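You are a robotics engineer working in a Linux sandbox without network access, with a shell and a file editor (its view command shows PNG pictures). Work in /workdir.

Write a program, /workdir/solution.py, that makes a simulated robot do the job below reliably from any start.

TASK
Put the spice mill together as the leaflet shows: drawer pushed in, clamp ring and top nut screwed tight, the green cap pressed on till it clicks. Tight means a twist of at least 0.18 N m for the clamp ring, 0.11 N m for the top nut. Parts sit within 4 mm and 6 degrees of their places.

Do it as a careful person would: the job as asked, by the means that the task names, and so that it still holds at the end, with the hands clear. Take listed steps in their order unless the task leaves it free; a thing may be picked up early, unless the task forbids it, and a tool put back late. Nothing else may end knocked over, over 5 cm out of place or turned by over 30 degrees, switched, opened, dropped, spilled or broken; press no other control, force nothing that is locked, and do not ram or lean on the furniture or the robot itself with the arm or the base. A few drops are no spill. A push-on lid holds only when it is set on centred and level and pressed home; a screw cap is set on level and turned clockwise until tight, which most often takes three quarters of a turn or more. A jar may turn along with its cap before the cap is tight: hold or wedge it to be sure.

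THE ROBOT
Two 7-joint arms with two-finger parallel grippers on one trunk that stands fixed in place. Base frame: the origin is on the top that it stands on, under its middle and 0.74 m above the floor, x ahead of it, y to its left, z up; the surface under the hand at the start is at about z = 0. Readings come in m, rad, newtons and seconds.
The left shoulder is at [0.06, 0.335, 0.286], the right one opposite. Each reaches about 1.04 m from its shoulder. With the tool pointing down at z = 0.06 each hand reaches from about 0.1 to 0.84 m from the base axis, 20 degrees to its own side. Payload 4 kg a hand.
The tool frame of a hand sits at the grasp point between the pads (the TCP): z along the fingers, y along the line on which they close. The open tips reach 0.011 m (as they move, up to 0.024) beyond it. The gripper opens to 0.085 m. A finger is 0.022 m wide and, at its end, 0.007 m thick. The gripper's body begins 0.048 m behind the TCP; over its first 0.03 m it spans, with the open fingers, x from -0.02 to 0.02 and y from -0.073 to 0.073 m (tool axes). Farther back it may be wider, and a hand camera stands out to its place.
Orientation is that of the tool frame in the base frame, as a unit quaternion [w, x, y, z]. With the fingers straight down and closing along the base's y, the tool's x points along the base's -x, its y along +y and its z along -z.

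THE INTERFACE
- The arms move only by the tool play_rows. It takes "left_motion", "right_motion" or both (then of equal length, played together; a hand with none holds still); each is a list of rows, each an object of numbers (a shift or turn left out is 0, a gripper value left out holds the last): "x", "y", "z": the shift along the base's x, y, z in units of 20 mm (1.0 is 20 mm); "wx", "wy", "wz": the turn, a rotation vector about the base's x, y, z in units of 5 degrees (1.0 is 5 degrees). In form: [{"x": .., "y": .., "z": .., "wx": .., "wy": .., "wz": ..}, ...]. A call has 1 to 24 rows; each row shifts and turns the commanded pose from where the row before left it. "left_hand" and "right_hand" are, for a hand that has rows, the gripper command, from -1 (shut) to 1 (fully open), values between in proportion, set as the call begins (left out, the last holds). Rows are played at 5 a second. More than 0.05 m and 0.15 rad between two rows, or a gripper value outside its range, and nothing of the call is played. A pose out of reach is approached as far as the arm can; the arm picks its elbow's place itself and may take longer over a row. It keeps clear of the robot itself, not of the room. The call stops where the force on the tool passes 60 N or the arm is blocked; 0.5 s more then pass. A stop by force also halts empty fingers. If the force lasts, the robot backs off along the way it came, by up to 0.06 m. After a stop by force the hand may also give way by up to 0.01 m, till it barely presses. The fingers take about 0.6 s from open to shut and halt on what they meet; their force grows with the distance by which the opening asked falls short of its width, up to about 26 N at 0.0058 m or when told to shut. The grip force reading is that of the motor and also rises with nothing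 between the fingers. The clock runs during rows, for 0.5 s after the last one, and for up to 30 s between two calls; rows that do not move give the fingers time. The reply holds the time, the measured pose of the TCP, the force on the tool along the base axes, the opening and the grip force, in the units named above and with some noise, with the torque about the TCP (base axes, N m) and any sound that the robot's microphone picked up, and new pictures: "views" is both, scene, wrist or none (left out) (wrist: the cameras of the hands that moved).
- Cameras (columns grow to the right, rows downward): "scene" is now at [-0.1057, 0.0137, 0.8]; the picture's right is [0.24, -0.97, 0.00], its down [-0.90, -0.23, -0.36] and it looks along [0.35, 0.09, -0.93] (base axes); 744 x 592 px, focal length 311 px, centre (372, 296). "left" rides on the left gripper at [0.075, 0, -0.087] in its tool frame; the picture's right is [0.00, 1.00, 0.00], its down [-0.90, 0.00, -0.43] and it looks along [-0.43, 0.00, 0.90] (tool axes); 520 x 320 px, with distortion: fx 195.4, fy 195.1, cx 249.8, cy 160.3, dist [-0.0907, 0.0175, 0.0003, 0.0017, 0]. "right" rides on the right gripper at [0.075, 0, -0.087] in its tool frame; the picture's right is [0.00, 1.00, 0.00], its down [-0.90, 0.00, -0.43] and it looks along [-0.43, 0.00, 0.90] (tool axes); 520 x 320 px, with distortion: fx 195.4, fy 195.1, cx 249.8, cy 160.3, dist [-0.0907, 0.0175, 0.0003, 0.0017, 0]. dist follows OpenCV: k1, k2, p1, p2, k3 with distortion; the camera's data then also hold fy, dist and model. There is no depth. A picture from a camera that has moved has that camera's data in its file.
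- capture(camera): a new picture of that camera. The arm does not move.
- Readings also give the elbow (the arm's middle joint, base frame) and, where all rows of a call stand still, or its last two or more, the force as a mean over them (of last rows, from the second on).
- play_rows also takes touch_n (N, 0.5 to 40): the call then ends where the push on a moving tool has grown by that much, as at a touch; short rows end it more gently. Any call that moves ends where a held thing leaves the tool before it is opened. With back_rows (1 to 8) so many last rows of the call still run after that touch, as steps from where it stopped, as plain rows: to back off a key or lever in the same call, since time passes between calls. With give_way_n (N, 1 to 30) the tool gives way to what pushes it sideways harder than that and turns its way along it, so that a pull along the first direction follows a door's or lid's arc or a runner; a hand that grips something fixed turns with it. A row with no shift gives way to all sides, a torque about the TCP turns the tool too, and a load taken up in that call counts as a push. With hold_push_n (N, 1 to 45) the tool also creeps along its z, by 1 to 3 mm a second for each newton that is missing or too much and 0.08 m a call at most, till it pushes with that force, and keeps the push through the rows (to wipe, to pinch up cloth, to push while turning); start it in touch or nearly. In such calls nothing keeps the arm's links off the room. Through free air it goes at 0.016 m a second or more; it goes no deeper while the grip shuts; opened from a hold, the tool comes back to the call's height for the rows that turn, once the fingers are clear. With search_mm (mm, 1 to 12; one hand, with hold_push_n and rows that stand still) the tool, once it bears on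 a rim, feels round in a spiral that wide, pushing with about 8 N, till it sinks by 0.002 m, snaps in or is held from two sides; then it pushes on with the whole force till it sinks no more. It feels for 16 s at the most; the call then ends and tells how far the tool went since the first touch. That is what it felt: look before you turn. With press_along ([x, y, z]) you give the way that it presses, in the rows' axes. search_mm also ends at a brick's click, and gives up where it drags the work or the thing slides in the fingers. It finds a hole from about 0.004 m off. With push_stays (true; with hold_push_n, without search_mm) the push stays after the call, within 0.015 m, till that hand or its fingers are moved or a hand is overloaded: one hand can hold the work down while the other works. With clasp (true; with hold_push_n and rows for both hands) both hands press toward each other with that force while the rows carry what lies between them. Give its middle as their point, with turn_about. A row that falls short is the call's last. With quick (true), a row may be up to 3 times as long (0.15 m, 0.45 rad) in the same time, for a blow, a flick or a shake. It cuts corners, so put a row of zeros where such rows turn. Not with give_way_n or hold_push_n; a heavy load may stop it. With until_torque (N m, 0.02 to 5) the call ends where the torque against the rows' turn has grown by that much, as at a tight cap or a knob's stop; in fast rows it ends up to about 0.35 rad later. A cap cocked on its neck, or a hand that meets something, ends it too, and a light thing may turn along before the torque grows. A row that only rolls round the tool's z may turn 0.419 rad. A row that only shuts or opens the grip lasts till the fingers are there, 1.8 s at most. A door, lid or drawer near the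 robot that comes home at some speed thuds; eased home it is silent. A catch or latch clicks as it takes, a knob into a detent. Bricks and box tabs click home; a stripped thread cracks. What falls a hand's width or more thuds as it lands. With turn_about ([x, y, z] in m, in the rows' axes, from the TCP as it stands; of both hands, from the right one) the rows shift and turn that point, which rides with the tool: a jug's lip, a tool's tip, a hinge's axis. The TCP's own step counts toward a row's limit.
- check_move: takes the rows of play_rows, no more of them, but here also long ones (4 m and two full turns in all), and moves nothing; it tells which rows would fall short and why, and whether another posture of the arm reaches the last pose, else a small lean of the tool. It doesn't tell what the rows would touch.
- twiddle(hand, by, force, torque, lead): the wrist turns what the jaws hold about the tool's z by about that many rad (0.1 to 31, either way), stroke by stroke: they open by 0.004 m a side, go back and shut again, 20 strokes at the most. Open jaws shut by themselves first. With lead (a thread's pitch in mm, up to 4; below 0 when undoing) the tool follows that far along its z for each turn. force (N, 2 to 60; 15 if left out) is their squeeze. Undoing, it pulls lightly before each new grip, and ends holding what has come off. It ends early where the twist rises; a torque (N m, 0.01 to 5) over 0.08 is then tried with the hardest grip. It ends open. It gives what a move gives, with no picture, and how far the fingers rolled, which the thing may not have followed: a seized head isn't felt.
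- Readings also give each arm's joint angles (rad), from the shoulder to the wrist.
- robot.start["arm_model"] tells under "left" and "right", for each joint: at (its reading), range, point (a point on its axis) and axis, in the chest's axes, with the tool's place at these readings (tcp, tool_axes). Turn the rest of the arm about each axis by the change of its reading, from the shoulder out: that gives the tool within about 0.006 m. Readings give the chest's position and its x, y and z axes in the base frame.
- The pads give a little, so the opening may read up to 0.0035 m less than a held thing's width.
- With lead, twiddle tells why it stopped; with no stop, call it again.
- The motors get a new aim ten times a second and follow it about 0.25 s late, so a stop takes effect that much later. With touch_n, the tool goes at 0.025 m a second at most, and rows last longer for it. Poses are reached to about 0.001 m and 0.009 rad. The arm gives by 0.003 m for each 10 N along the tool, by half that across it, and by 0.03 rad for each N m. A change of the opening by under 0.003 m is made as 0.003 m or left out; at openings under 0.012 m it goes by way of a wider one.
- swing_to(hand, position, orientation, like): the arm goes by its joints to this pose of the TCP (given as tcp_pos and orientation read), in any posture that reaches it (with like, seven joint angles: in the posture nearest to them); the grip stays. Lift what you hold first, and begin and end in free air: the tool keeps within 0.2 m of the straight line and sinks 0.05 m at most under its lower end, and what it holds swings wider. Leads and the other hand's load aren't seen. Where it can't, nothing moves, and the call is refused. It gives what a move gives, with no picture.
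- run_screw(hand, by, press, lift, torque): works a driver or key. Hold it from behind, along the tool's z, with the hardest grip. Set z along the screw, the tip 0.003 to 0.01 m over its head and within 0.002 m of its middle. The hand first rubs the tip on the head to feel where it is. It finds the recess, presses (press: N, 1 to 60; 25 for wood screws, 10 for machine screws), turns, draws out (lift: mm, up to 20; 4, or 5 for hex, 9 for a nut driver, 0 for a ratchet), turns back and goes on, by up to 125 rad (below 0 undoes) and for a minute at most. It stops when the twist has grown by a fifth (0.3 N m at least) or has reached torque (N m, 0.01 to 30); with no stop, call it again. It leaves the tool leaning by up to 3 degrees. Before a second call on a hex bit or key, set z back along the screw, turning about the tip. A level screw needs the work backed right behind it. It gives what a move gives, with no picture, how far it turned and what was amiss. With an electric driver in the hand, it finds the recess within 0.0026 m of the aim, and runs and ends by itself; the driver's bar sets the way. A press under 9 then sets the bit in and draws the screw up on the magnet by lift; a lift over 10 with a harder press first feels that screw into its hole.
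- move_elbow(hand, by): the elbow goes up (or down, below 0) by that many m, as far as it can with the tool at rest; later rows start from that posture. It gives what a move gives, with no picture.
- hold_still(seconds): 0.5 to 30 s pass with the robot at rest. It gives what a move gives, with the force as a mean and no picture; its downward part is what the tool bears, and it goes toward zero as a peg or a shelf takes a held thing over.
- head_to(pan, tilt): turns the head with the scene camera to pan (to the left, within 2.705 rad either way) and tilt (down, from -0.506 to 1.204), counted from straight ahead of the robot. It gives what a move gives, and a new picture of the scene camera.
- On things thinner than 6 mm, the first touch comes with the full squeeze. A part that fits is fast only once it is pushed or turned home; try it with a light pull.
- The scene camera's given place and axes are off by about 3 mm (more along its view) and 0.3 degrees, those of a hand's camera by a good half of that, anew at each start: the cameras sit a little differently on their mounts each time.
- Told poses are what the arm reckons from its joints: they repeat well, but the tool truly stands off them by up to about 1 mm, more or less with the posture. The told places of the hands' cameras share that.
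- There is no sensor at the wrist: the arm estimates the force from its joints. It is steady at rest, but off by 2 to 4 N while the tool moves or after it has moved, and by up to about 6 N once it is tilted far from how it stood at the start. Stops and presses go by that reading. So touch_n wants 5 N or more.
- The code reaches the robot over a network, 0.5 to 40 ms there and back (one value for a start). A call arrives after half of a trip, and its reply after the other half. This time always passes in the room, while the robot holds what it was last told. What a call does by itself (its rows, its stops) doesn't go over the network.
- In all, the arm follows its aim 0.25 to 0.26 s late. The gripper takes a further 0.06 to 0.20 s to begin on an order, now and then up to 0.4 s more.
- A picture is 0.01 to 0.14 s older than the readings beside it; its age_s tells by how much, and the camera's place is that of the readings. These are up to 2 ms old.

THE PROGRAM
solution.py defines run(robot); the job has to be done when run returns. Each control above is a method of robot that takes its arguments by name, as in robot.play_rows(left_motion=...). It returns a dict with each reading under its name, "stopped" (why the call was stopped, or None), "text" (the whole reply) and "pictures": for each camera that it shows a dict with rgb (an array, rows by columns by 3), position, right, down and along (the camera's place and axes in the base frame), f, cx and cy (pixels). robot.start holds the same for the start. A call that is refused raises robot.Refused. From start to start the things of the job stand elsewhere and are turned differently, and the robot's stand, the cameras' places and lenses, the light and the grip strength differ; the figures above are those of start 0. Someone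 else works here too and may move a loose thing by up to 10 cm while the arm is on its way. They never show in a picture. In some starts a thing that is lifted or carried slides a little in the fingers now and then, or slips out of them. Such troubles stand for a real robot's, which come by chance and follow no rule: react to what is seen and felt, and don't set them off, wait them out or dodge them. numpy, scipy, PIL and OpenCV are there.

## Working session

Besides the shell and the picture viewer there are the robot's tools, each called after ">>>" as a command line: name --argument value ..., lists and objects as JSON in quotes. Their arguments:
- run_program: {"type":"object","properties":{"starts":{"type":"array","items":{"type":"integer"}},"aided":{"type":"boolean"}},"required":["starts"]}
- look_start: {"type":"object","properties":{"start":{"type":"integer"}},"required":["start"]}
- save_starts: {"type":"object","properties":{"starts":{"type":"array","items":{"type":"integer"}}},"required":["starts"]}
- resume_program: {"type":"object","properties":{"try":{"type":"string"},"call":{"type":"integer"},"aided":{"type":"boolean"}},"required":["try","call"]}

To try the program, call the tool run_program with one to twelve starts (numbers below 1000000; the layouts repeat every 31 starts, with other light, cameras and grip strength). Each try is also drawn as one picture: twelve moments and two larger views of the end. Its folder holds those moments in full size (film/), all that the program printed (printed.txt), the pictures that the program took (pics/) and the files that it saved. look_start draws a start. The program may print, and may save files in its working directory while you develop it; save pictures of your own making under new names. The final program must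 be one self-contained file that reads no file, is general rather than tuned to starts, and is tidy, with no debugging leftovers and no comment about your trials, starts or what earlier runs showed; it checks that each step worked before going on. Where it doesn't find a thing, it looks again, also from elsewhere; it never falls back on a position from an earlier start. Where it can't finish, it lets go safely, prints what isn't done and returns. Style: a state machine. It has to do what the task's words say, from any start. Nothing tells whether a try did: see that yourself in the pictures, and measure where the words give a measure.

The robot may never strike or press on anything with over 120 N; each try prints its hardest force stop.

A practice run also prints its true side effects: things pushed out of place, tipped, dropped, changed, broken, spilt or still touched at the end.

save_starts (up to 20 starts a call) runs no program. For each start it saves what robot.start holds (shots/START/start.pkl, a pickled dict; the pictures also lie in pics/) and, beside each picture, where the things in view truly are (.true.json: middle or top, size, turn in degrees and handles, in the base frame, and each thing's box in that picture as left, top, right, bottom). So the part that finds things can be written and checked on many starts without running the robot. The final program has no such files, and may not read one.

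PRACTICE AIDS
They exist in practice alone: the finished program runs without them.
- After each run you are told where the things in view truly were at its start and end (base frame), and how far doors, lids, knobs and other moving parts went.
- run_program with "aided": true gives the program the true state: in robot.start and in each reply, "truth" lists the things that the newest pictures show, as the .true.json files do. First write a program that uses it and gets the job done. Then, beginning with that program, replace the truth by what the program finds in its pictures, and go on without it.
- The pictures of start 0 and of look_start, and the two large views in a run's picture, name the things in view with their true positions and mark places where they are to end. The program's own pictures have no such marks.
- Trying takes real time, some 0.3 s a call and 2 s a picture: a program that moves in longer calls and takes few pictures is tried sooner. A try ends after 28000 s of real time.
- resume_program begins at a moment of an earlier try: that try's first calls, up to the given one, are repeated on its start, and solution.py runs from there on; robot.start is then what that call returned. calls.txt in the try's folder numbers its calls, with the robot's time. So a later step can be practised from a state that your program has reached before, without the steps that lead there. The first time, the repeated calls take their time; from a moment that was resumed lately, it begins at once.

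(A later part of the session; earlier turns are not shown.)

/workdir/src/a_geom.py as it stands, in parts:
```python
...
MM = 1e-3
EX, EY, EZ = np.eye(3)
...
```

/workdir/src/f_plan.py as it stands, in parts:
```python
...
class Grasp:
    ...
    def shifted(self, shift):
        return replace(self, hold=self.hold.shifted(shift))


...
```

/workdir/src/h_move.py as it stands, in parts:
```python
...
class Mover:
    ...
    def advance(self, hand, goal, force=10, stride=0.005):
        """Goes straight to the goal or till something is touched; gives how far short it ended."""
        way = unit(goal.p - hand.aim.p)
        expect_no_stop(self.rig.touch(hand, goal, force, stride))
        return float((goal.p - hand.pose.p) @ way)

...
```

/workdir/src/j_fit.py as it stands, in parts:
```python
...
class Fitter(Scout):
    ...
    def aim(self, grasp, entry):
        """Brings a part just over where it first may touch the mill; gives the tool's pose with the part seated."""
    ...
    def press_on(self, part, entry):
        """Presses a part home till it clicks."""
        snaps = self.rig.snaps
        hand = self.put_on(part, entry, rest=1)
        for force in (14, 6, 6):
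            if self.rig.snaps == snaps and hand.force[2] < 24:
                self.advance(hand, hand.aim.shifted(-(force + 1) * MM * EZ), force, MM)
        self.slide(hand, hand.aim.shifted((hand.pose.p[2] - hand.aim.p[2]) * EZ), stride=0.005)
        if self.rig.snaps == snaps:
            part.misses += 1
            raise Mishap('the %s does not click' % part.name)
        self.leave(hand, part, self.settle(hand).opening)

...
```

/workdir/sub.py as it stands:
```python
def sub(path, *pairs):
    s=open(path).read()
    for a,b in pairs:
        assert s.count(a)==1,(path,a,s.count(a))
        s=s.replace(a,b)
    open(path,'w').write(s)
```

```bash
cd /workdir && cat src/f_plan.py
```

```text
# ----------------------------------------------------------------------------
# What stands where, and planning grasps and ways between it
# ----------------------------------------------------------------------------

POST = Shape(Lathe([(0, 0), (62, 0), (62, 420), (0, 420)]))
POST_CORE = Shape(Lathe([(0, 0), (48, 0), (48, 300), (0, 300)]))
MILL_ROOM = Shape(Lathe([(0, -20), (105, -20), (105, 60), (0, 60)]))
DRAWER_ROOM = Shape(Block((-62, 62), (-205, -60), (-20, 60)))
CRUISE, SPARE = 0.075, 0.014
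DRAWER_OUT, DRAWER_LEFT = 0.112, 0.03
PITCHES = range(-165, 181, 15)


class Mishap(Exception):
    """A step did not go as it should."""


class World:
    """The board, the leaflet and the parts, as last seen."""

    def __init__(self, rig):
        self.rig = rig
        self.parts = {part.name: part for part in mill_parts()}
        self.box = self.parts['box']
        self.in_holder = self.parts['spindle']
        self.holder = None
        self.board = Pose()
        self.clutter = None
        self.reserved = []
        self.fixtures = {'post': (POST, Pose())}
        for hand in rig.hands:
            self.fixtures[hand.name + ' arm'] = (POST, Pose(level(hand.shoulder)))

    def fitted(self):
        return [part for part in self.parts.values() if part.fitted]

    def note(self, part, pose, before=None):
        """Records where a loose part lies; of poses that look alike, the upright one or that nearest to `before`."""
        if part is self.box and before:
            pose = pose @ Pose(R=about(EZ, 90 * round(wrap(before.yaw - pose.yaw) / 90)))
        if part.reversible and pose.tilt > 90:
            pose = pose.turned(about(pose.R[:, 0], 180), pose(part.shape.middle))
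        part.pose = pose
        if part is self.in_holder:
            self.holder = Pose(pose.p)
            self.fixtures['holder'] = (HOLDER, self.holder)

    def move_mill(self, pose):
        """Records a new pose of the box, with all that is on it."""
        change = pose @ self.box.pose.inv
        for part in self.fitted():
            part.pose = change @ part.pose
        self.box.pose = pose

    def turn_crank(self, degrees):
        """Records a turn of the crank, with the knob and the cap on it."""
        hub = self.parts['crank'].pose.p
        for part in self.fitted():
            if part.name == 'crank' or part.seat[0]:
                part.pose = part.pose.turned(about(EZ, degrees), hub)

    def crank_bearing(self):
        """Which way the crank's pin lies from the mill's axis."""
        return bearing(self.parts['crank'].pose(PIN) - self.seat(self.parts['crank']).p)

    def mill_top(self):
        return max([BOARD_TOP] + [part.pose(part.shape.points)[:, 2].max() for part in self.fitted()])

    def seat(self, part):
        """A part's place on the mill; over the lid it goes by the lid's bore or the crank's pin as they were seen."""
        seat = self.box.pose @ Pose(np.array(part.seat) * MM)
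        lid, crank = self.parts['lid'], self.parts['crank']
        if part.seat[0] and crank.fitted:
            seat.p[:2] = crank.pose(PIN)[:2]
        elif part.seat[2] > lid.seat[2] and lid.fitted:
            seat.p[:2] = lid.pose.p[:2]
        return seat

    def inside_board(self, points):
        """How far these points lie inside the board's outline."""
        return (BOARD.high[:2] - np.abs(self.board.inv(points)[..., :2])).min(-1)

    def outward(self, point):
        """The way out over the board's nearest edge."""
        local = self.board.inv(point)[:2]
        axis = np.argmin(BOARD.high[:2] - np.abs(local))
        return self.board.R[:, axis] * np.sign(local[axis])

    def ground(self, points, margin=0.0):
        return np.where(self.inside_board(points) > -margin, BOARD_TOP, 0.0)

    def standing(self, without=()):
        held = [hand.load.part for hand in self.rig.hands if hand.load]
        return [(part.shape, part.pose) for part in self.parts.values()
                if part.pose and part not in without and part not in held]

    def obstacles(self, hand=None, without=()):
        things = self.standing(without) + list(self.fixtures.values()) + [(self.clutter, Pose())] * bool(self.clutter)
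        if hand:
            other = self.rig.other(hand)
            things.append((gripper(other.opening), other.pose))
        return things

    def silhouettes(self, without=None):
        """The points of each known thing that cannot be the one looked for."""
        fixtures = [thing for name, thing in self.fixtures.items() if name != 'holder' or without is not self.in_holder]
        return [pose((POST_CORE if shape is POST else shape).points) for shape, pose in self.standing([without]) + fixtures]

    def room(self, shape, pose, things, most=0.02):
        """The gap between a shape and the nearest of these things, as far as it is under `most`."""
        return min([most] + [gap_between(shape, pose, *thing, most) for thing in things])

    def headroom(self, shape, pose):
        points = pose(shape.points)
        return float((points[:, 2] - self.ground(points, 2 * MM)).min())

    def way_room(self, hand, way, opening, alone=False):
        """The least gap round a hand and its load on a way; `alone` leaves the other hand out."""
        things = self.obstacles(None if alone else hand)
        bodies = [(gripper(opening), Pose())] + ([(hand.load.part.shape, hand.load.hold)] if hand.load else [])
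        return min(min(self.room(shape, tool @ hold, things), self.headroom(shape, tool @ hold))
                   for tool in way for shape, hold in bodies)

    def route(self, hand, goal, opening):
        """The lowest way to the goal that keeps clear of everything, or None."""
        start = hand.aim
        bodies = [(gripper(opening), Pose())] + ([(hand.load.part.shape, hand.load.hold)] if hand.load else [])
        at_ends = self.way_room(hand, [start, goal], opening)
        wanted = min(0.015, 0.7 * at_ends, at_ends - MM)
        floor = max(start.p[2], goal.p[2]) if length(goal.p - start.p) < 0.1 else max(
            tool.p[2] + CRUISE - (tool @ hold)(shape.points)[:, 2].min()
            for tool in (start, goal) for shape, hold in bodies)
        ways = []
        for height in [min(floor, start.p[2], goal.p[2])] * (length(goal.p - start.p) < 0.1) + [
                floor + 0.04 * k for k in range(10)]:
            up, over = (tool.shifted(EZ * max(0.0, height - tool.p[2])) for tool in (start, goal))
            way = hand.across(up, over)
            if up.p[2] > start.p[2] + MM:
                way = hand.straight(start, up) + [up] + way
            if over.p[2] > goal.p[2] + MM:
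                way = way + [over] + hand.straight(over, goal)
            halves = [Pose((a.p + b.p) / 2, b.R) for a, b in zip([start] + way, way)]
            if self.way_room(hand, way + halves, opening) >= wanted:
                ways.append((max(hand.strain(tool, roll=False) for tool in way), len(ways), way))
                if ways[-1][0] < 1:
                    break
        return min(ways)[2] if ways else None

    def free_spots(self, part, count):
        """Flat places within easy reach of both hands where there is most room around a part."""
        spots = np.array([self.board([x, y, 0]) for x in np.arange(-0.26, 0.13, 0.02)
                          for y in np.arange(-0.4, 0.41, 0.02)])
        spots[:, 2] = self.ground(spots)
        spread = np.linalg.norm(level(part.shape.points - part.shape.middle), axis=1).max()
        spots = spots[np.abs(self.inside_board(spots)) > spread + 0.01]
        room = np.full(len(spots), 0.07 + spread)
        for shape, pose in self.obstacles(without=[part]) + self.reserved:
            outline = pose(shape.points[::3])[:, :2]
            room = np.minimum(room, np.linalg.norm(spots[:, None, :2] - outline, axis=2).min(1))
            room[shape.distance(pose.inv(spots + 5 * MM * EZ)) < 0] = 0
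        awkward = np.array([sum(max(0, hand.strain(Pose(spot + 0.02 * EZ, frame(-EZ, EX)), roll=False) - 0.5)
                                for hand in self.rig.hands) for spot in spots])
        spots, room, awkward = (values[room > spread + 6 * MM] for values in (spots, room, awkward))
        merit = room - 0.02 * np.minimum(awkward, 3) + 2 * spots[:, 2] - 0.03 * np.linalg.norm(spots - part.middle, axis=1)
        chosen = []
        for spot in spots[np.argsort(-merit)]:
            if len(chosen) < count and all(length(spot - other) > 0.05 for other in chosen):
                chosen.append(spot)
        return chosen


@dataclass(eq=False)
class Grasp:
    """A way to hold a part: `hold` is the part's pose in the tool's frame."""
    part: Part
    handle: Handle
    hand: Hand
    hold: Pose
    pitch: float
    opening: float = WIDEST

    @property
    def width(self):
        return self.handle.width * MM

    @property
    def held(self):
        """Whether the fingers stand as far apart as the handle is wide."""
        return max(1.5 * MM, self.width - 4 * MM) < self.hand.opening < self.width + 2.5 * MM

    def tool(self, pose):
        """The tool's pose when the part has this one."""
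        return pose @ self.hold.inv

    def shifted(self, shift):
        return replace(self, hold=self.hold.shifted(shift))


def tool_axes(part, handle, pitches):
    """Orientations of the tool, in the part's frame, that close across a handle."""
    first = bearing(part.pose.R.T @ np.cross(EZ, part.pose.z)) if part.pose.tilt > 3 else 0
    for side in first + np.arange(0, 360, 15) if handle.wall is None else (handle.wall, handle.wall + 180):
        closing = heading(side)
        for pitch in pitches:
            z = about(closing, pitch) @ -EZ
            R = np.column_stack([np.cross(closing, z), closing, z])
            if abs((part.pose.R @ closing)[2]) < 0.45 and angle(part.pose.R @ z, -EZ) < 68:
                yield R, pitch


def plain_hold(handle, R):
    """The part's pose in a tool so turned whose fingertips are at the handle's lower end."""
    return Pose(handle.point(handle.low) - R[:, 2] * tip_reach(handle.width * MM), R).inv


def other_holds(handle, R, pitch):
    """Shifts from the plain hold that leave enough of the handle between the pads, and how weak each is."""
    if pitch == 0:
        return np.outer([0, 1.5 * MM, 3 * MM], EZ), np.zeros(3)
    line = np.outer(np.linspace(-1, handle.high - handle.low, 12), R[2]) * MM
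    shifts = grid(1, 10, 0, 8) - 4 * MM * EZ - line.mean(0)
    inside = (line + shifts[:, None]) / MM
    cover = np.clip(np.minimum(11 - np.abs(inside[..., 0]), -inside[..., 2]), 0, 3.5).mean(1)
    weakness = 0.4 * (3.5 - cover) + 0.01 * np.linalg.norm(inside.mean(1) + 6 * EZ, axis=1)
    order = [k for k in np.argsort(weakness) if cover[k] > 1.2]
    return shifts[order], weakness[order]


class Planner:
    """Chooses the hand and the grasp for taking a part from where it is to one of several poses."""

    APPROACH = 0.045

    def __init__(self, world):
        self.world = world

    def ease(self, hand, tool):
        """The cost of reaching for this pose; infinite where the arm cannot."""
        strain = max(hand.strain(tool), hand.strain(tool.shifted(-self.APPROACH * tool.z)))
        return strain + length(level(tool.p - hand.shoulder)) if strain < 1 else np.inf

    def pads_clear(self, grasp, shifts, pose):
        """For each of these shifts of a part in the fingers, whether the pads stay off the ground."""
        tip, half = tip_reach(grasp.width), grasp.width / 2
        corners = list(itertools.product((-0.011, 0.011), (-half - 0.01, -half, half, half + 0.01), (tip, tip - 0.03)))
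        corners = grasp.tool(pose)(corners - shifts[:, None])
        return (corners[..., 2] - self.world.ground(corners, 2 * MM)).min(1) > 0.6 * MM

    def room(self, grasp, pose):
        """The least gap round the open hand on its way in to a part with this pose."""
        world, tool, shape = self.world, grasp.tool(pose), gripper(grasp.opening)
        if world.headroom(shape, tool) < 0 or gap_between(shape, tool, grasp.part.shape, pose, MM) < 0:
            return -1.0
        things = world.obstacles(without=[grasp.part])
        return min(world.room(shape, tool.shifted(-back * tool.z), things) for back in (0, 0.02, self.APPROACH))

    def options(self, part, handles, pitches):
        """Grasps within reach, the easiest first."""
        found = []
        for handle, hand in itertools.product(handles, self.world.rig.hands):
            for R, pitch in tool_axes(part, handle, pitches):
                grasp = Grasp(part, handle, hand, plain_hold(handle, R), pitch)
                tool = grasp.tool(part.pose)
                found.append((self.ease(hand, tool) + angle(tool.z, -EZ) / 60 + 0.2 * hand.resting, grasp))
        return sorted(found, key=by_cost)

    def choose(self, part, handles, pitches, goals=None):
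        """The best grasp and where it takes the part; `goals(grasp)` lists the poses that would do, with their costs."""
        best = (np.inf, None, None)
        for cost, plain in self.options(part, handles, pitches):
            if cost >= best[0]:
                break
            shifts, weakness = other_holds(plain.handle, plain.hold.R.T, plain.pitch)
            clear = self.pads_clear(plain, shifts, part.pose)
            shifts, weakness = shifts[clear], weakness[clear]
            if not clear.any():
                continue

            @functools.lru_cache(maxsize=None)
            def take(k):
                grasp = plain.shifted(shifts[k])
                return cost + weakness[k] + self.crowding(grasp, part.pose), grasp

            least, firmest = take(0)
            if goals is None:
                best = min(best, (least, firmest, None), key=by_cost)
            elif least < best[0]:
                ends = [(extra + self.ease(plain.hand, firmest.tool(goal)), goal) for extra, goal in goals(firmest)]
                for extra, goal in sorted(ends, key=by_cost):
                    clear = least + extra < best[0] and self.pads_clear(plain, shifts, goal)
                    total, grasp = take(np.argmax(clear)) if np.any(clear) else (np.inf, None)
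                    if total + extra < best[0]:
                        best = min(best, (total + extra + self.tightness(self.room(grasp, goal)), grasp, goal), key=by_cost)
        return best[1:]

    def crowding(self, grasp, pose):
        """Sets how wide the hand opens for a grasp, and gives the cost of the things around it."""
        costs = []
        for spare, cost in ((SPARE, 0), (SPARE / 2, 0.4)):
            grasp.opening = min(WIDEST, grasp.width + spare)
            costs.append((cost + self.tightness(self.room(grasp, pose)), grasp.opening))
            if costs[-1][0] < 0.4:
                break
        cost, grasp.opening = min(costs)
        return cost

    @staticmethod
    def tightness(room):
        return np.inf if room < 1.5 * MM else 2 * max(0.0, 1 - room / 0.012) ** 2

    def easiest(self, grasp, goals):
        """Of these poses with their costs, the best one for setting down what is held."""
        shape, things = gripper(grasp.opening), self.world.obstacles()
        best = (np.inf, None)
        for cost, goal in sorted(((cost + self.ease(grasp.hand, grasp.tool(goal)), goal) for cost, goal in goals), key=by_cost):
            if cost < best[0]:
                tool = grasp.tool(goal)
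                room = min(self.world.room(shape, tool, things, 0.008), self.world.headroom(shape, tool) + 0.008)
                best = min(best, (cost + (0.008 - room) / MM, goal), key=by_cost)
        return best[1]

    def stagings(self, part):
        """For any grasp, poses of a part on free spots: upright, so nearly that it rights itself, or else on its side."""
        shape, box = part.shape, self.world.box
        if part.name == 'spindle':
            return lambda grasp: [(0, Pose(self.world.holder.p, about(EZ, yaw))) for yaw in range(0, 360, 30)]
        spots = self.world.free_spots(part, 5)
        tipping = bearing([shape.middle[2], shape.points[shape.points[:, 2] < MM, 0].max()]) * part.round
        stances = [(tilt / 25, tilt) for tilt in (0, 15, 30) if tilt <= max(0, tipping - 20)]
        stances += [(5, 90)] * (part.pose.tilt > 60) + [(5.5, 105)] * (part.pose.tilt > 120)

        def goals(grasp):
            found = []
            for cost, tilt in stances if grasp.pitch else stances[:1]:
                R = about(grasp.hold.R[1], -tilt * np.sign(grasp.pitch))
                lean = angle(R @ grasp.hold.R[2], -EZ)
                foot = level(R @ shape.middle) + EZ * (shape.points @ R[2]).min()
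                for (rank, spot), yaw in itertools.product(enumerate(spots), range(0, 360, 30) if lean < 68 else ()):
                    askew = abs(wrap(yaw - box.pose.yaw)) / 90 if part.name == 'drawer' else 0
                    found.append((cost + lean / 60 + 0.1 * rank + askew, Pose(spot, about(EZ, yaw)) @ Pose(-foot, R)))
            return found

        return goals

    def site(self):
        """Where to build the mill, and the parts that have to be cleared from there."""
        world, box = self.world, self.world.box
        drawer = world.parts['drawer']
        sites = [(0.6, Pose(world.board([x, y, BOARD_TOP]), about(EZ, yaw)))
                 for x in np.arange(-0.07, 0.071, 0.02) for y in np.arange(-0.34, 0.341, 0.02)
                 for yaw in range(0, 360, 15) if abs(world.board([x, y, 0])[1]) < 0.16]
        if box.pose.tilt < 1 and world.inside_board(box.pose(BOX.solids[0].corners)).min() > -0.01:
            sites.append((0, box.pose))
        loose = [part for part in world.parts.values() if part is not box and part.pose]
        outlines = [(part, part.pose(part.shape.points[::4])) for part in loose]
        outlines += [(None, pose(shape.points[::4])) for shape, pose in world.obstacles(without=world.parts.values())]
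        outlines = [(part, points[points[:, 2] < 0.15]) for part, points in outlines]
        ranked = []
        for cost, site in sites:
            cost += 3 * length(level(site.p) - [0.32, 0, 0]) + length(site.p - box.pose.p)
            blockers = []
            for part, points in outlines:
                local = level(site.inv(points))
                gap = np.hypot(local[:, 0], local[:, 1]).min() - MILL_ROOM.high[0]
                if part is not drawer:
                    gap = min(gap, DRAWER_ROOM.distance(local).min())
                cost += 0.3 * np.clip(1 - gap / 0.04, 0, 1)
                if gap < 0:
                    cost += np.inf if part is None else 1
                    blockers.append(part)
            ranked.append((cost, len(ranked), site, blockers))
        for cost, _, site, blockers in sorted(ranked):
            if np.isfinite(cost) and self.workable(site):
                return site, blockers
        raise Mishap('there is no place to build the mill')

    def workable(self, site):
        """Whether both hands can work over a box standing here, and the left or right one at its drawer."""
        hands, drawer = self.world.rig.hands, self.world.parts['drawer']
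        if any(hand.strain(Pose(site(height * EZ), frame(-EZ, EX)), roll=False) > 0.4
               for hand in hands for height in (0.08, 0.3)):
            return False
        front = drawer.handles[0].point(10) + np.array(drawer.seat) * MM
        hand = min(hands, key=lambda hand: length(hand.shoulder - drawer.middle))
        tools = [[site @ Pose(front - out * EY, frame(-EZ, side * EX)) for out in (DRAWER_OUT, 0)] for side in (1, -1)]
        return all(hand.strain(tool, roll=False) < 0.6 for tool in tools[0]) and all(
            self.world.room(gripper(0.02), pair[0], self.world.fixtures.values()) > 0.015 for pair in tools)

    def spin(self, grasp):
        """The turn of a round part on its seat that leaves the hand at ease, its camera toward the mill's axis."""
        seat = self.world.seat(grasp.part)
        inward = level(self.world.box.pose.p - seat.p)

        def cost(R):
            tool = grasp.tool(Pose(seat.p, R))
            facing = angle(tool.R[:, 0], inward) / 90 if grasp.part.seat[0] else 0
            return grasp.hand.strain(tool) + abs(grasp.hand.roll(tool)) / 150 + facing

        return min((about(EZ, a) for a in range(0, 360, 15)), key=cost)

    def drawer_push(self, out):
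        """The hand and the pose in which its shut fingers stand before the drawer's knob, that far out."""
        tools = [self.world.box.pose @ Pose([0, -0.094 - out, 0.022 + tip_reach(0)], frame(-EZ, side * EX))
                 for side in (1, -1)]
        return min(itertools.product(self.world.rig.hands, tools), key=lambda option: self.ease(*option))

    def crank_way(self, degrees):
        """The hand and the poses in which its fingers, either side of the knob, lead the crank round so far."""
        world, knob = self.world, self.world.parts['knob']
        crank, handle = world.parts['crank'], knob.handles[0]
        hub = world.seat(crank).p
        height = world.seat(knob).p[2] - hub[2] + handle.low * MM + tip_reach(handle.width * MM)
        yaws = world.crank_bearing() + np.linspace(0, degrees, int(abs(degrees) / 5) + 2)
        ways = [[Pose(hub, about(EZ, yaw)) @ Pose(PIN + height * EZ, frame(-EZ, side * EX)) for yaw in yaws]
                for side in (1, -1)]
        cost, hand, way = min(((max(self.ease(hand, tool) for tool in way), hand, way)
                               for hand in world.rig.hands for way in ways), key=by_cost)
        return (hand, way) if np.isfinite(cost) or abs(degrees) < 20 else self.crank_way(degrees / 2)

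    def crank_stops(self):
        """Poses, with their costs, in which shut fingers stand in the crank's way."""
        crank = self.world.parts['crank']
        axis = self.world.seat(crank).p + 7 * MM * EZ
        for ahead in range(35, 326, 15):
            side = crank.pose.yaw - ahead
            for cost, R in slanting(side + 180):
                yield cost + ahead / 1000, Pose(axis + PIN[0] * heading(side) - (tip_reach(0) - 10 * MM) * R[:, 2], R)

    def box_stops(self):
        """Poses, with their costs, in which shut fingers stand by a corner of the box, where it would swing out."""
        tips = np.array(list(itertools.product((-0.011, 0.011), (-0.007, 0.007), [tip_reach(0)])))
        for quarter in range(4):
            side = self.world.box.pose @ Pose(R=about(EZ, 90 * quarter))
            for cost, R in slanting(bearing(side.R[:, 1])):
                ahead = tips @ R.T @ side.R[:, 1]
                yield cost, Pose(side([0.044, -0.062, 0.058]) - R @ tips[ahead > ahead.max() - MM].mean(0), R)

    def over(self, hand, part):
        """The tool's pose with the fingers round a part on its seat."""
        handle = part.handles[0]
        p = self.world.seat(part)(handle.point(handle.low)) + tip_reach(handle.width * MM) * EZ
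        return Pose(p, hand.unrolled(p, -EZ))

    def stop(self, hand, part):
        """Where a hand can keep the mill from turning along while the other one screws this part down, or None."""
        world, shape = self.world, gripper(0)
        stops = self.crank_stops() if world.parts['crank'].fitted else self.box_stops()
        things = world.obstacles(without=[world.box, world.parts['drawer']])
        mill = [(BOX, world.box.pose), (DRAWER, world.parts['drawer'].pose)]
        other = world.rig.other(hand)
        turning = self.over(other, part)
        things.append((rolling_gripper(part.handles[0].width * MM + SPARE), turning))
        best = (np.inf, None)
        for cost, tool in sorted(((cost + self.ease(hand, tool), tool) for cost, tool in stops), key=by_cost):
            if cost < best[0] and hand.side * (tool.p - WRIST_TO_TCP * tool.z - turning.p)[1] > 0.03 and (
                    np.linalg.norm(hand.links(tool)[:, None] - other.links(turning), axis=2).min() > 0.15):
                way = [tool, tool.shifted(-self.APPROACH * tool.z)]
                room = min(min(world.room(shape, pose, things, 0.012), world.headroom(shape, pose)) for pose in way)
                if room > 5 * MM and world.room(shape, tool, mill, MM) > 0:
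                    best = min(best, (cost + self.tightness(room), tool), key=by_cost)
        return best[1]


def slanting(course):
    """Orientations of the tool, with their costs, that point about this way (degrees) and somewhat down."""
    for slope, skew, roll in itertools.product(range(10, 56, 9), (0, 25, -25, 50, -50), range(-135, 181, 45)):
        z = heading(course + skew) * np.cos(np.radians(slope)) - EZ * np.sin(np.radians(slope))
        yield abs(skew) / 100 + abs(roll) / 300, frame(z, EZ) @ about(EZ, roll)
```

```bash
cd /workdir && python3 - <<'E'
from sub import sub
sub('src/j_fit.py',("""        for force in (14, 6, 6):
            if self.rig.snaps == snaps and hand.force[2] < 24:
                self.advance(hand, hand.aim.shifted(-(force + 1) * MM * EZ), force, MM)
""","""        for force in (15, 21, 27):
            if self.rig.snaps == snaps:
                self.advance(hand, hand.aim.shifted(-(force + 1) * MM * EZ), force, MM)
"""))
E
./mk dev ""
```

```text
(no output)
```

>>> run_program --starts '[126,133]' --aided true

```text
start 126: the program ran to its end; ended at 1384 s after 544 calls; force stops 0; side effects: none; picture: runs/036_start126/film.png
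truly, at the start (base frame, m): spice mill box middle [0.278, 0.064, 0.053], turned 92.0 degrees; mill drawer middle [0.314, 0.461, 0.032], turned -17.0 degrees; burr ring middle [0.22, 0.34, 0.023], turned -90.0 degrees; mill spindle middle [0.34, 0.27, 0.078], turned -90.0 degrees; mill hopper middle [0.45, -0.11, 0.03], turned 51.0 degrees; hopper lid middle [0.315, -0.248, 0.024], turned -90.0 degrees; thrust washer middle [0.388, 0.129, 0.016], turned -49.0 degrees; mill crank middle [0.215, -0.122, 0.035], turned 28.0 degrees; lock collar middle [0.292, 0.355, 0.016], turned 44.0 degrees; crank knob middle [0.207, -0.331, 0.013], turned -5.0 degrees; clamp ring middle [0.16, 0.086, 0.02], turned -159.0 degrees; top nut middle [0.139, -0.272, 0.014], turned 89.0 degrees; knob cap middle [0.1, -0.105, 0.007], turned 36.0 degrees; spice mill leaflet middle [0.53, 0.31, 0.133], turned -90.0 degrees; white work board middle [0.29, 0.12, 0.012], turned -90.0 degrees
truly, at the end (base frame, m): spice mill box middle [0.318, 0.0, 0.053], turned -81.0 degrees; mill drawer middle [0.298, -0.003, 0.042], turned -81.0 degrees; mill hopper middle [0.318, 0.0, 0.121], turned 110.0 degrees; hopper lid middle [0.317, 0.0, 0.15], turned 30.0 degrees; mill crank middle [0.286, 0.01, 0.192], turned 163.0 degrees; lock collar middle [0.317, 0.0, 0.187], turned -136.0 degrees; crank knob middle [0.329, -0.258, 0.025], turned 30.0 degrees; clamp ring middle [0.318, 0.0, 0.096], turned 136.0 degrees; top nut middle [0.139, -0.272, 0.014], turned 89.0 degrees; knob cap middle [0.1, -0.105, 0.007], turned 36.0 degrees; checked towel middle [0.275, 0.67, 0.024], its own corners [[0.172, 0.757, 0.005], [0.249, 0.677, 0.001], [0.393, 0.678, 0.001], [0.309, 0.562, 0.002]], 16% lying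 open; yellow t-shirt middle [0.257, -0.448, 0.031], its own corners (two of the hem, then the upper outer ends) [[0.265, -0.526, 0.001], [0.256, -0.454, 0.001], [0.359, -0.398, 0.001], [0.184, -0.502, 0.001]], the middle of its top edge [0.283, -0.363, 0.005], 20% lying open
Mishap (put the burr ring in): stopped in row 8 (right hand): the held thing left the tool; the commanded pose is now the measured one
Mishap (set the top nut on): no grasp gets at the top nut
Mishap (set the top nut on): no grasp gets at the top nut
Mishap (set the top nut on): no grasp gets at the top nut
Mishap (set the top nut on): no grasp gets at the top nut
Mishap (set the top nut on): no grasp gets at the top nut
Not done: set the top nut on; screw the top nut tight; put the knob on; press the cap on; turn the crank to its place; check the finished mill
FAILED ['the lock collar was felt to go on, but could not be seen on its seat']

start 133: the program ran to its end; ended at 1580 s after 592 calls; force stops 0; side effects: none; picture: runs/036_start133/film.png
truly, at the start (base frame, m): spice mill box middle [0.345, 0.163, 0.053], turned -20.0 degrees; mill drawer middle [0.33, 0.484, 0.032], turned 92.0 degrees; burr ring middle [0.284, 0.35, 0.023], turned 43.0 degrees; mill spindle middle [0.39, 0.27, 0.078], turned -90.0 degrees; mill hopper middle [0.474, -0.098, 0.035], turned 119.0 degrees; hopper lid middle [0.365, -0.248, 0.024], turned -90.0 degrees; thrust washer middle [0.448, 0.351, 0.016], turned 119.0 degrees; mill crank middle [0.181, -0.203, 0.031], turned 2.0 degrees; lock collar middle [0.364, 0.337, 0.016], turned -56.0 degrees; crank knob middle [0.169, -0.163, 0.013], turned -12.0 degrees; clamp ring middle [0.175, 0.128, 0.014], turned -12.0 degrees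; top nut middle [0.251, -0.114, 0.021], turned -126.0 degrees; knob cap middle [0.264, -0.264, 0.019], turned 53.0 degrees; white work board middle [0.34, 0.12, 0.012], turned -90.0 degrees; spice mill leaflet middle [0.58, 0.31, 0.133], turned -90.0 degrees
truly, at the end (base frame, m): spice mill box middle [0.329, 0.039, 0.053], turned -76.0 degrees; mill drawer middle [0.309, 0.035, 0.042], turned -76.0 degrees; mill hopper middle [0.33, 0.038, 0.121], turned -131.0 degrees; hopper lid middle [0.33, 0.037, 0.15], turned -125.0 degrees; mill crank middle [0.337, 0.005, 0.193], turned -76.0 degrees; crank knob middle [0.344, -0.025, 0.194], turned 129.0 degrees; clamp ring middle [0.329, 0.039, 0.096], turned -108.0 degrees; top nut middle [0.33, 0.036, 0.199], turned -115.0 degrees; knob cap middle [0.345, -0.025, 0.214], turned -59.0 degrees; checked towel middle [0.325, 0.67, 0.024], its own corners [[0.222, 0.757, 0.005], [0.299, 0.677, 0.001], [0.443, 0.678, 0.001], [0.359, 0.562, 0.002]], 16% lying open; yellow t-shirt middle [0.31, -0.447, 0.032], its own corners (two of the hem, then the upper outer ends) [[0.315, -0.526, 0.001], [0.306, -0.454, 0.001], [0.409, -0.398, 0.001], [0.234, -0.502, 0.001]], the middle of its top edge [0.333, -0.363, 0.005], 20% lying open
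Mishap (put the burr ring in): stopped in row 3 (right hand): the held thing left the tool; the commanded pose is now the measured one
Mishap (put the hopper on): stopped in row 3 (left hand): the held thing left the tool; the commanded pose is now the measured one
Mishap (put the crank on): stopped in row 4 (right hand): the held thing left the tool; the commanded pose is now the measured one
Mishap (press the cap on): stopped in row 24 (left hand): the held thing left the tool; the commanded pose is now the measured one
DONE []
```

```bash
cd /workdir; grep -v "mill True\|seated lid True" runs/036_start126/log.txt | cut -c1-200 | head -230
```

```text
STATE SURVEY call 0 t 0.0 real 0
     box at [278  64  53] tilt 0/0 err [-0.1  0.1 -0. ] yaw -90.4
     drawer at [312 459  32] tilt 0/0 err [-1.7 -2.3 -0. ] yaw -0.0
     burr ring at [219 338  23] tilt 0/0 err [-1.5 -2.3  0.1]
     clamp ring at [159  86  20] tilt 0/0 err [-0.9  0.2 -0. ]
     spindle at [338 268  78] tilt 0/0 err [-1.6 -1.6 -0.5]
     hopper at [ 449 -110   29] tilt 16/16 err [-0.6  0.1 -0.6]
     lid at [ 315 -247   24] tilt 0/0 err [-0.4  0.6  0. ]
     thrust washer at [386 128  16] tilt 0/0 err [-2.  -0.8 -0. ]
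     crank at [ 214 -122   35] tilt 0/0 err [-1.4  0.1 -0.2] yaw -0.4
     lock collar at [290 353  16] tilt 0/0 err [-1.7 -1.9 -0. ]
     top nut at [ 138 -271   15] tilt 92/90 err [-0.6  0.6  0.5]
     knob at [ 207 -330   13] tilt 90/90 err [0.5 1.1 0. ]
     cap at [  98 -105    7] tilt 0/0 err [-1.6  0.4 -0.4]
STATE BOX call 29 t 56.7 real 149
  #33 t92 inspect box at [278  64  53] tilt 0/0 err [0.2 0.3 0. ] yaw -90.5 q 0.40(t0,b-70,L229) 0.39(t0,b-46,L389)
  #42 t111 front at [278  64  53] tilt 0/0 err [0.2 0.3 0. ] yaw -0.5
  #46 t122 close_on box right pitch 0 open 59 now 44.4 True
  #51 t133 set_down box [319.   1.  53.] tilt 0
  #60 t161 calib left [-1.5 -0.4 -0.8] at [318   1  53] tilt 0/0 err [-1.4  1.3 -0. ] yaw 0.3
  #69 t188 calib right [-0.9 -0.4  0.5] at [318   0  53] tilt 0/0 err [-0.7  0.4 -0. ] yaw 0.3
STATE DRAWER call 69 t 188.4 real 375
  #75 t206 inspect drawer at [313 460  32] tilt 0/0 err [-1.3 -0.6  0. ] yaw 0.3 q 0.35(t0,b-89,L111) 0.31(t0,b-53,L236)
  #79 t223 close_on drawer left pitch 0 open 20 now 6.9 True
  #80 t223 hold drawer True seen [0.5] change [0.3 0.1 0. ] [-0.  -0.  -0.1] ['0.57/314'] at [313 460  32] tilt 0/0 err [-1.2 -0.1 -0. ] yaw 0.6
  #83 t230 slide drawer kept [ 0.  -0.   0.1] [-0.1 -0.6  0.1] ['0.69/314'] at [189 -26 112] tilt 0/0 err [-0.4  1.5 -0.2] yaw 0.4
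  #85 t233 slide drawer kept [-0.  -0.1  0.3] [-0.1 -0.4  0.2] ['0.68/318'] at [189 -24  45] tilt 0/0 err [ 0.   0.7 -0.1] yaw 0.4
STATE PUSH_DRAWER call 90 t 241.4 real 502
  #93 t246 seated drawer True ['0.59/243'] at [269  -8  42] tilt 0/0 err [-0.1  1.1 -0.1] yaw -0.2
  #104 t271 seated drawer True ['0.56/142'] at [300  -4  42] tilt 0/0 err [0.7 0.5 0. ] yaw -0.5
STATE BURR_RING call 104 t 271.0 real 555
  #111 t291 inspect burr ring at [219 340  23] tilt 0/0 err [-1.2  0.2  0. ] q 0.29(t0,b102,L58) 0.28(t0,b37,L129)
  #116 t310 close_on burr ring right pitch 0 open 50 now 36.0 True
  #117 t310 hold burr ring True seen [-0.2] change [-0.1  0.1 -0. ] [-0. -0.  0.] ['0.65/129'] at [219 340  23] tilt 0/0 err [-0.1  0.1  0. ]
  #119 said: stopped in row 8 (right hand): the held thing left the tool; the commanded pose is now the measured one
  RAISE stopped in row 8 (right hand): the held thing left the tool; the commanded pose is now the measured one
MISHAP in BURR_RING call 119
STATE RECOVER call 119 t 314.2 real 622
     burr ring at [253 206  23] tilt 0/0 err [-1.1  0.7 -0. ]
     clamp ring at [159  86  20] tilt 0/0 err [-1.1  0.4 -0. ]
     spindle at [339 269  78] tilt 0/0 err [-1.3 -0.5 -0.5]
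     hopper at [ 449 -111   29] tilt 16/16 err [-0.9 -0.9 -0.5]
     lid at [ 314 -248   24] tilt 0/0 err [-0.6 -0.1  0. ]
     thrust washer at [387 129  16] tilt 0/0 err [-1.3  0.3  0. ]
     crank at [ 213 -123   35] tilt 0/0 err [-1.8 -1.2 -0.2] yaw -0.4
     lock collar at [291 355  16] tilt 0/0 err [-1.2  0.2 -0. ]
     top nut at [ 139 -272   14] tilt 94/90 err [-0.4  0.1  0.1]
     knob at [ 207 -331   12] tilt 89/90 err [ 0.2 -0.2 -0.6]
     cap at [  98 -106    7] tilt 0/0 err [-1.8 -0.6 -0.5]
STATE BURR_RING call 147 t 371.9 real 742
  #149 t401 inspect burr ring at [255 205  23] tilt 0/0 err [ 0.7 -0.3 -0. ] q 0.56(t0,b-93,L114)
  #153 t407 close_on burr ring right pitch 0 open 50 now 35.1 True
  #154 t408 hold burr ring True seen [-0.] change [-0.   0.1 -0. ] [-0.  0.  0.] ['0.61/124'] at [254 205  23] tilt 0/0 err [ 0.1 -0.3 -0. ]
  #157 t413 slide burr ring kept [0.  0.1 0.1] [0. 0. 0.] ['0.61/126'] at [294 -23 134] tilt 0/0 err [ 0.3 -0.1 -0. ]
  #160 t419 feel_in True [ 0.  -0.7 -0.1] F [ 1.5  0.1 -0.2]
  #165 t424 seated burr ring True ['0.69/110'] at [319   1  89] tilt 0/0 err [-0.  -0.2 -0.1]
STATE CLAMP_RING call 165 t 424.6 real 833
  #169 t440 inspect clamp ring at [160  86  20] tilt 0/0 err [ 0.3 -0.4 -0.1] q 0.34(t13,b171,L48) 0.36(t0,b-100,L125)
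  #172 t465 close_on clamp ring right pitch 0 open 68 now 54.0 True
  #173 t466 hold clamp ring True seen [-0.2] change [-0.1  0.1  0. ] [-0. -0.  0.] ['0.56/269'] at [162  86  20] tilt 0/1 err [ 0.6 -0.5 -0.1]
  #176 t470 slide clamp ring kept [-0.   0.  -0.2] [-0.  0.  0.] ['0.50/266'] at [295 -24 138] tilt 0/1 err [ 0.3  0.1 -0.3]
  #179 t475 feel_in True [0.9 0.1 0.3] F [-0.8  1.   0. ]
STATE TIGHTEN_CLAMP_RING call 179 t 475.2 real 936
  #182 t484 brace left [-86.1 -32.8  63.8] [-0.6 -0.7 -0.5] F [0.1 1.  2.5]
  #183 said: fingers rolled: 9.006 | strokes: 4
  #185 said: fingers rolled: 9.006 | strokes: 4
  #187 said: fingers rolled: 0.925 | strokes: 2 | stopped: the twist at the wrist rose to the torque asked for
  #189 said: fingers rolled: 0.017 | strokes: 2 | stopped: the twist at the wrist rose to the torque asked for
  #198 t608 seated clamp ring True ['0.55/147'] at [318   0  96] tilt 0/0 err [ 0.3 -0.2 -0.1]
STATE SPINDLE call 198 t 608.1 real 1343
  #202 t616 inspect spindle at [340 270  77] tilt 0/0 err [ 0.3 -0.3 -0.5] q 0.38(t0,b-105,L60) 0.33(t0,b162,L82)
  #207 t637 close_on spindle left pitch 0 open 25 now 10.8 True
  #208 t638 hold spindle True seen [-1.2] change [-0.2  0.1  0. ] [-0. -0.  0.] ['0.40/169'] at [340 270  77] tilt 0/0 err [-1.3 -0.4 -0.5]
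  #211 t643 slide spindle kept [-0.   0.  -0.2] [ 0. -0.  0.] ['0.54/168'] at [293  25 198] tilt 0/0 err [-0.7  0.9 -0.2]
  #215 t652 feel_in True [ 0.3 -0.2 -0. ] F [-0.3 -0.4  1.3]
  #220 t657 seated spindle True ['0.50/136'] at [319   1 131] tilt 0/0 err [ 0.8  1.  -0.6]
STATE HOPPER call 220 t 657.5 real 1440
  #224 t663 inspect hopper at [ 448 -110   30] tilt 16/16 err [-2.2  0.1 -0. ] q 0.56(t16,b-1,L400) 0.47(t16,b0,L692)
  #227 t682 close_on hopper left pitch 0 open 17 now 4.5 True
  #232 t694 set_down hopper [289. 181.  35.] tilt 0
  #234 t697 inspect hopper at [289 180  35] tilt 0/0 err [-1.2  0.4  0. ] q 0.41(t0,b19,L184)
  #237 t703 close_on hopper left pitch 0 open 17 now 4.5 True
  #238 t704 hold hopper True seen [0.1] change [0.  0.1 0. ] [ 0.2 -0.  -0. ] ['0.39/353'] at [288 180  35] tilt 0/0 err [-0.6  0.8 -0.1]
  #241 t708 slide hopper change [-0.4  2.1  2.4] [-3.2 -0.1 -0. ] ['0.72/353'] at [298  30 254] tilt 3/3 err [-1.3  0.  -0.2]
  #247 t727 feel_in True [0.4 1.1 0. ] F [ 0.3 -0.9 -1. ]
  #252 t733 seated hopper True ['0.55/362'] at [318   0 121] tilt 0/0 err [-1.   0.4 -0.1]
STATE LID call 252 t 733.2 real 1594
  #256 t738 inspect lid at [ 313 -247   24] tilt 0/0 err [-1.6  0.9 -0.1] q 0.34(t0,b-179,L155) 0.40(t0,b-145,L320)
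  #259 t745 close_on lid left pitch 0 open 42 now 26.7 True
  #260 t746 hold lid True seen [-1.6] change [-1.   0.2 -0. ] [-0. -0.  0.] ['0.65/213'] at [ 314 -246   24] tilt 0/0 err [-1.   1.  -0.1]
  #263 t753 slide lid kept [-0.  -0.  -0.5] [ 0. -0.  0.] ['0.55/212'] at [291  26 240] tilt 0/0 err [-0.6 -0.3 -1.3]
  #267 t765 feel_in True [-0.3  1.3 -0.4] F [-0.7 -0.4  1.8]
STATE THRUST_WASHER call 272 t 770.0 real 1703
  #274 t772 inspect thrust washer at [387 128  16] tilt 0/0 err [-1.4 -1.  -0. ] q 0.57(t0,b-163,L45)
  #277 t779 close_on thrust washer left pitch 0 open 38 now 23.7 True
  #278 t780 hold thrust washer True seen [-1.9] change [-1.1  0.   0. ] [ 0. -0. -0.] ['0.59/69'] at [387 129  16] tilt 0/1 err [-0.8  0.1 -2. ]
  #281 t784 slide thrust washer kept [-0.   0.  -1.5] [-0.  0. -0.] ['0.60/68'] at [292  25 233] tilt 0/1 err [-1.   1.  -1.4]
  #285 t793 feel_in True [ 0.8 -0.4 -1.8] F [1.3 0.5 1.1]
  #290 t799 seated thrust washer True ['0.53/60'] at [316   1 166] tilt 0/0 err [-1.7  0.8 -0. ]
STATE CRANK call 290 t 799.0 real 1786
  #294 t804 inspect crank at [ 213 -122   35] tilt 0/0 err [-2.4 -0.  -0.2] yaw -0.4 q 0.37(t0,b-119,L16) 0.45(t0,b-33,L47)
  #298 t816 close_on crank left pitch 0 open 36 now 22.5 True
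  #299 t816 hold crank True seen [-2.1] change [-1.  0. -0.] [-0.  -0.   0.3] ['0.54/164'] at [ 213 -121   35] tilt 0/0 err [-1.6  0.8 -0.4] yaw 0.4
  #302 t823 slide crank change [-0.8 -0.1 -0.1] [0.3 2.1 0.2] ['0.81/162'] at [268  48 249] tilt 2/3 err [-0.6 -0.2  1. ] yaw 0.5
  #306 t832 peck True at 12.1 x 1 [-0.9 -0.5]
  #307 t835 feel_in True [-0.8 -0.6  1.8] F [ 0.1 -1.   2.4]
  #312 t840 seated crank True ['0.72/173'] at [285   8 193] tilt 0/2 err [-1.   0.9 -0.2] yaw 0.2
STATE LOCK_COLLAR call 312 t 840.9 real 1899
  #316 t848 inspect lock collar at [290 354  16] tilt 0/0 err [-2.  -0.5 -0. ] q 0.34(t0,b-21,L19) 0.46(t0,b142,L60)
  #319 t857 close_on lock collar left pitch -15 open 34 now 20.1 True
  #324 t867 set_down lock collar [289. 181.  16.] tilt 0
  #329 t875 inspect lock collar at [292 182  16] tilt 0/0 err [-1. -1. -0.] q 0.46(t0,b-144,L23) 0.34(t0,b-58,L52)
  #333 t886 close_on lock collar left pitch 0 open 34 now 20.1 True
  #334 t887 hold lock collar True seen [-0.6] change [-0.3  0.1 -0. ] [ 0. -0.  0.] ['0.53/48'] at [293 182  16] tilt 0/1 err [-1.4 -0.2 -0. ]
  #337 t893 seated crank True ['0.66/179'] at [286  10 193] tilt 0/3 err [-0.4  0.9  0.8] yaw -0.1
  #337 t893 slide lock collar kept [-0.   0.  -1.1] [-0.  0.  0.] ['0.59/47'] at [293  26 233] tilt 0/1 err [-1.   0.9 -1. ]
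  #341 t899 peck True at 13.3 x 1 [-0.5  0.1]
  #342 t902 feel_in True [-0.2  0.5 -0.2] F [ 0.5 -0.9  1.8]
  #347 t907 seated lock collar False ['0.30/47'] at [317   0 187] tilt 0/3 err [-0.2  0.3  0. ]
  #349 t910 seated lock collar False ['0.13/47'] at [316   1 187] tilt 0/3 err [-0.6  0.9  0.1]
     lock collar LOST
     top nut at [ 138 -272   14] tilt 92/90 err [-0.5 -0.1 -0. ]
     knob at [ 208 -331   13] tilt 90/90 err [ 0.6  0.3 -0.3]
     cap at [  99 -105    7] tilt 0/0 err [-1.3 -0.3 -0.5]
STATE TOP_NUT call 397 t 995.3 real 2264
  #401 t1016 inspect top nut at [ 139 -272   14] tilt 91/90 err [ 0.  -0.2 -0.5] q 0.23(t91,b179,L26) 0.23(t91,b179,L63)
  #406 t1033 inspect knob at [ 207 -331   12] tilt 90/90 err [ 0.1 -0.5 -1.3] q 0.31(t90,b86,L12) 0.31(t90,b-94,L80)
  #412 t1055 close_on knob left pitch 105 open 40 now 25.2 True
  #417 t1063 set_down knob [ 329. -259.   25.] tilt 89
  #421 t1072 inspect top nut at [ 139 -271   14] tilt 92/90 err [-0.5  0.8  0.4] q 0.23(t90,b-179,L3) 0.23(t92,b178,L40)
  RAISE no grasp gets at the top nut
MISHAP in TOP_NUT call 421
STATE RECOVER call 421 t 1072.5 real 2481
     top nut at [ 138 -272   14] tilt 92/90 err [-0.6 -0.  -0.2]
     knob at [ 329 -258   25] tilt 89/90 err [-0.2  0.1 -0.1]
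     cap at [  99 -105    7] tilt 0/0 err [-1.4 -0.2 -0.5]
STATE TOP_NUT call 446 t 1131.3 real 2587
  #450 t1147 inspect top nut at [ 139 -272   14] tilt 92/90 err [0.4 0.1 0.5] q 0.23(t91,b178,L20) 0.23(t92,b-178,L63)
  RAISE no grasp gets at the top nut
MISHAP in TOP_NUT call 450
STATE RECOVER call 450 t 1147.2 real 2616
     top nut at [ 138 -273   14] tilt 93/90 err [-1.  -0.5 -0.2]
     knob at [ 328 -258   25] tilt 90/90 err [-0.7 -0.1 -0. ]
     cap at [  98 -105    6] tilt 0/0 err [-1.6 -0.4 -0.5]
STATE TOP_NUT call 477 t 1206.0 real 2709
  #481 t1222 inspect top nut at [ 139 -272   14] tilt 91/90 err [ 0.1 -0.3 -0.4] q 0.23(t91,b178,L20) 0.23(t91,b178,L59)
  RAISE no grasp gets at the top nut
MISHAP in TOP_NUT call 481
STATE RECOVER call 481 t 1222.3 real 2738
     top nut at [ 138 -272   14] tilt 93/90 err [-0.6 -0.1  0.1]
     knob at [ 328 -258   25] tilt 90/90 err [-0.7 -0.4 -0.3]
     cap at [  98 -106    7] tilt 0/0 err [-1.6 -0.6 -0.5]
STATE TOP_NUT call 508 t 1281.4 real 2834
  #512 t1299 inspect top nut at [ 139 -272   13] tilt 90/90 err [-0.1 -0.4 -0.6] q 0.23(t90,b178,L24) 0.23(t90,b179,L58)
  RAISE no grasp gets at the top nut
MISHAP in TOP_NUT call 512
STATE RECOVER call 512 t 1299.4 real 2863
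     top nut at [ 138 -272   14] tilt 93/90 err [-0.7  0.2 -0.2]
     knob at [ 328 -258   25] tilt 89/90 err [-0.5 -0.3 -0.1]
     cap at [  98 -106    7] tilt 0/0 err [-1.7 -0.6 -0.5]
STATE TOP_NUT call 538 t 1356.3 real 2959
  #542 t1372 inspect top nut at [ 139 -272   14] tilt 90/90 err [-0.2 -0.3 -0.3] q 0.23(t91,b179,L22) 0.23(t90,b179,L57)
  RAISE no grasp gets at the top nut
MISHAP in TOP_NUT call 542
END FAILED ['the lock collar was felt to go on, but could not be seen on its seat'] t 1384.2 real 3009
```

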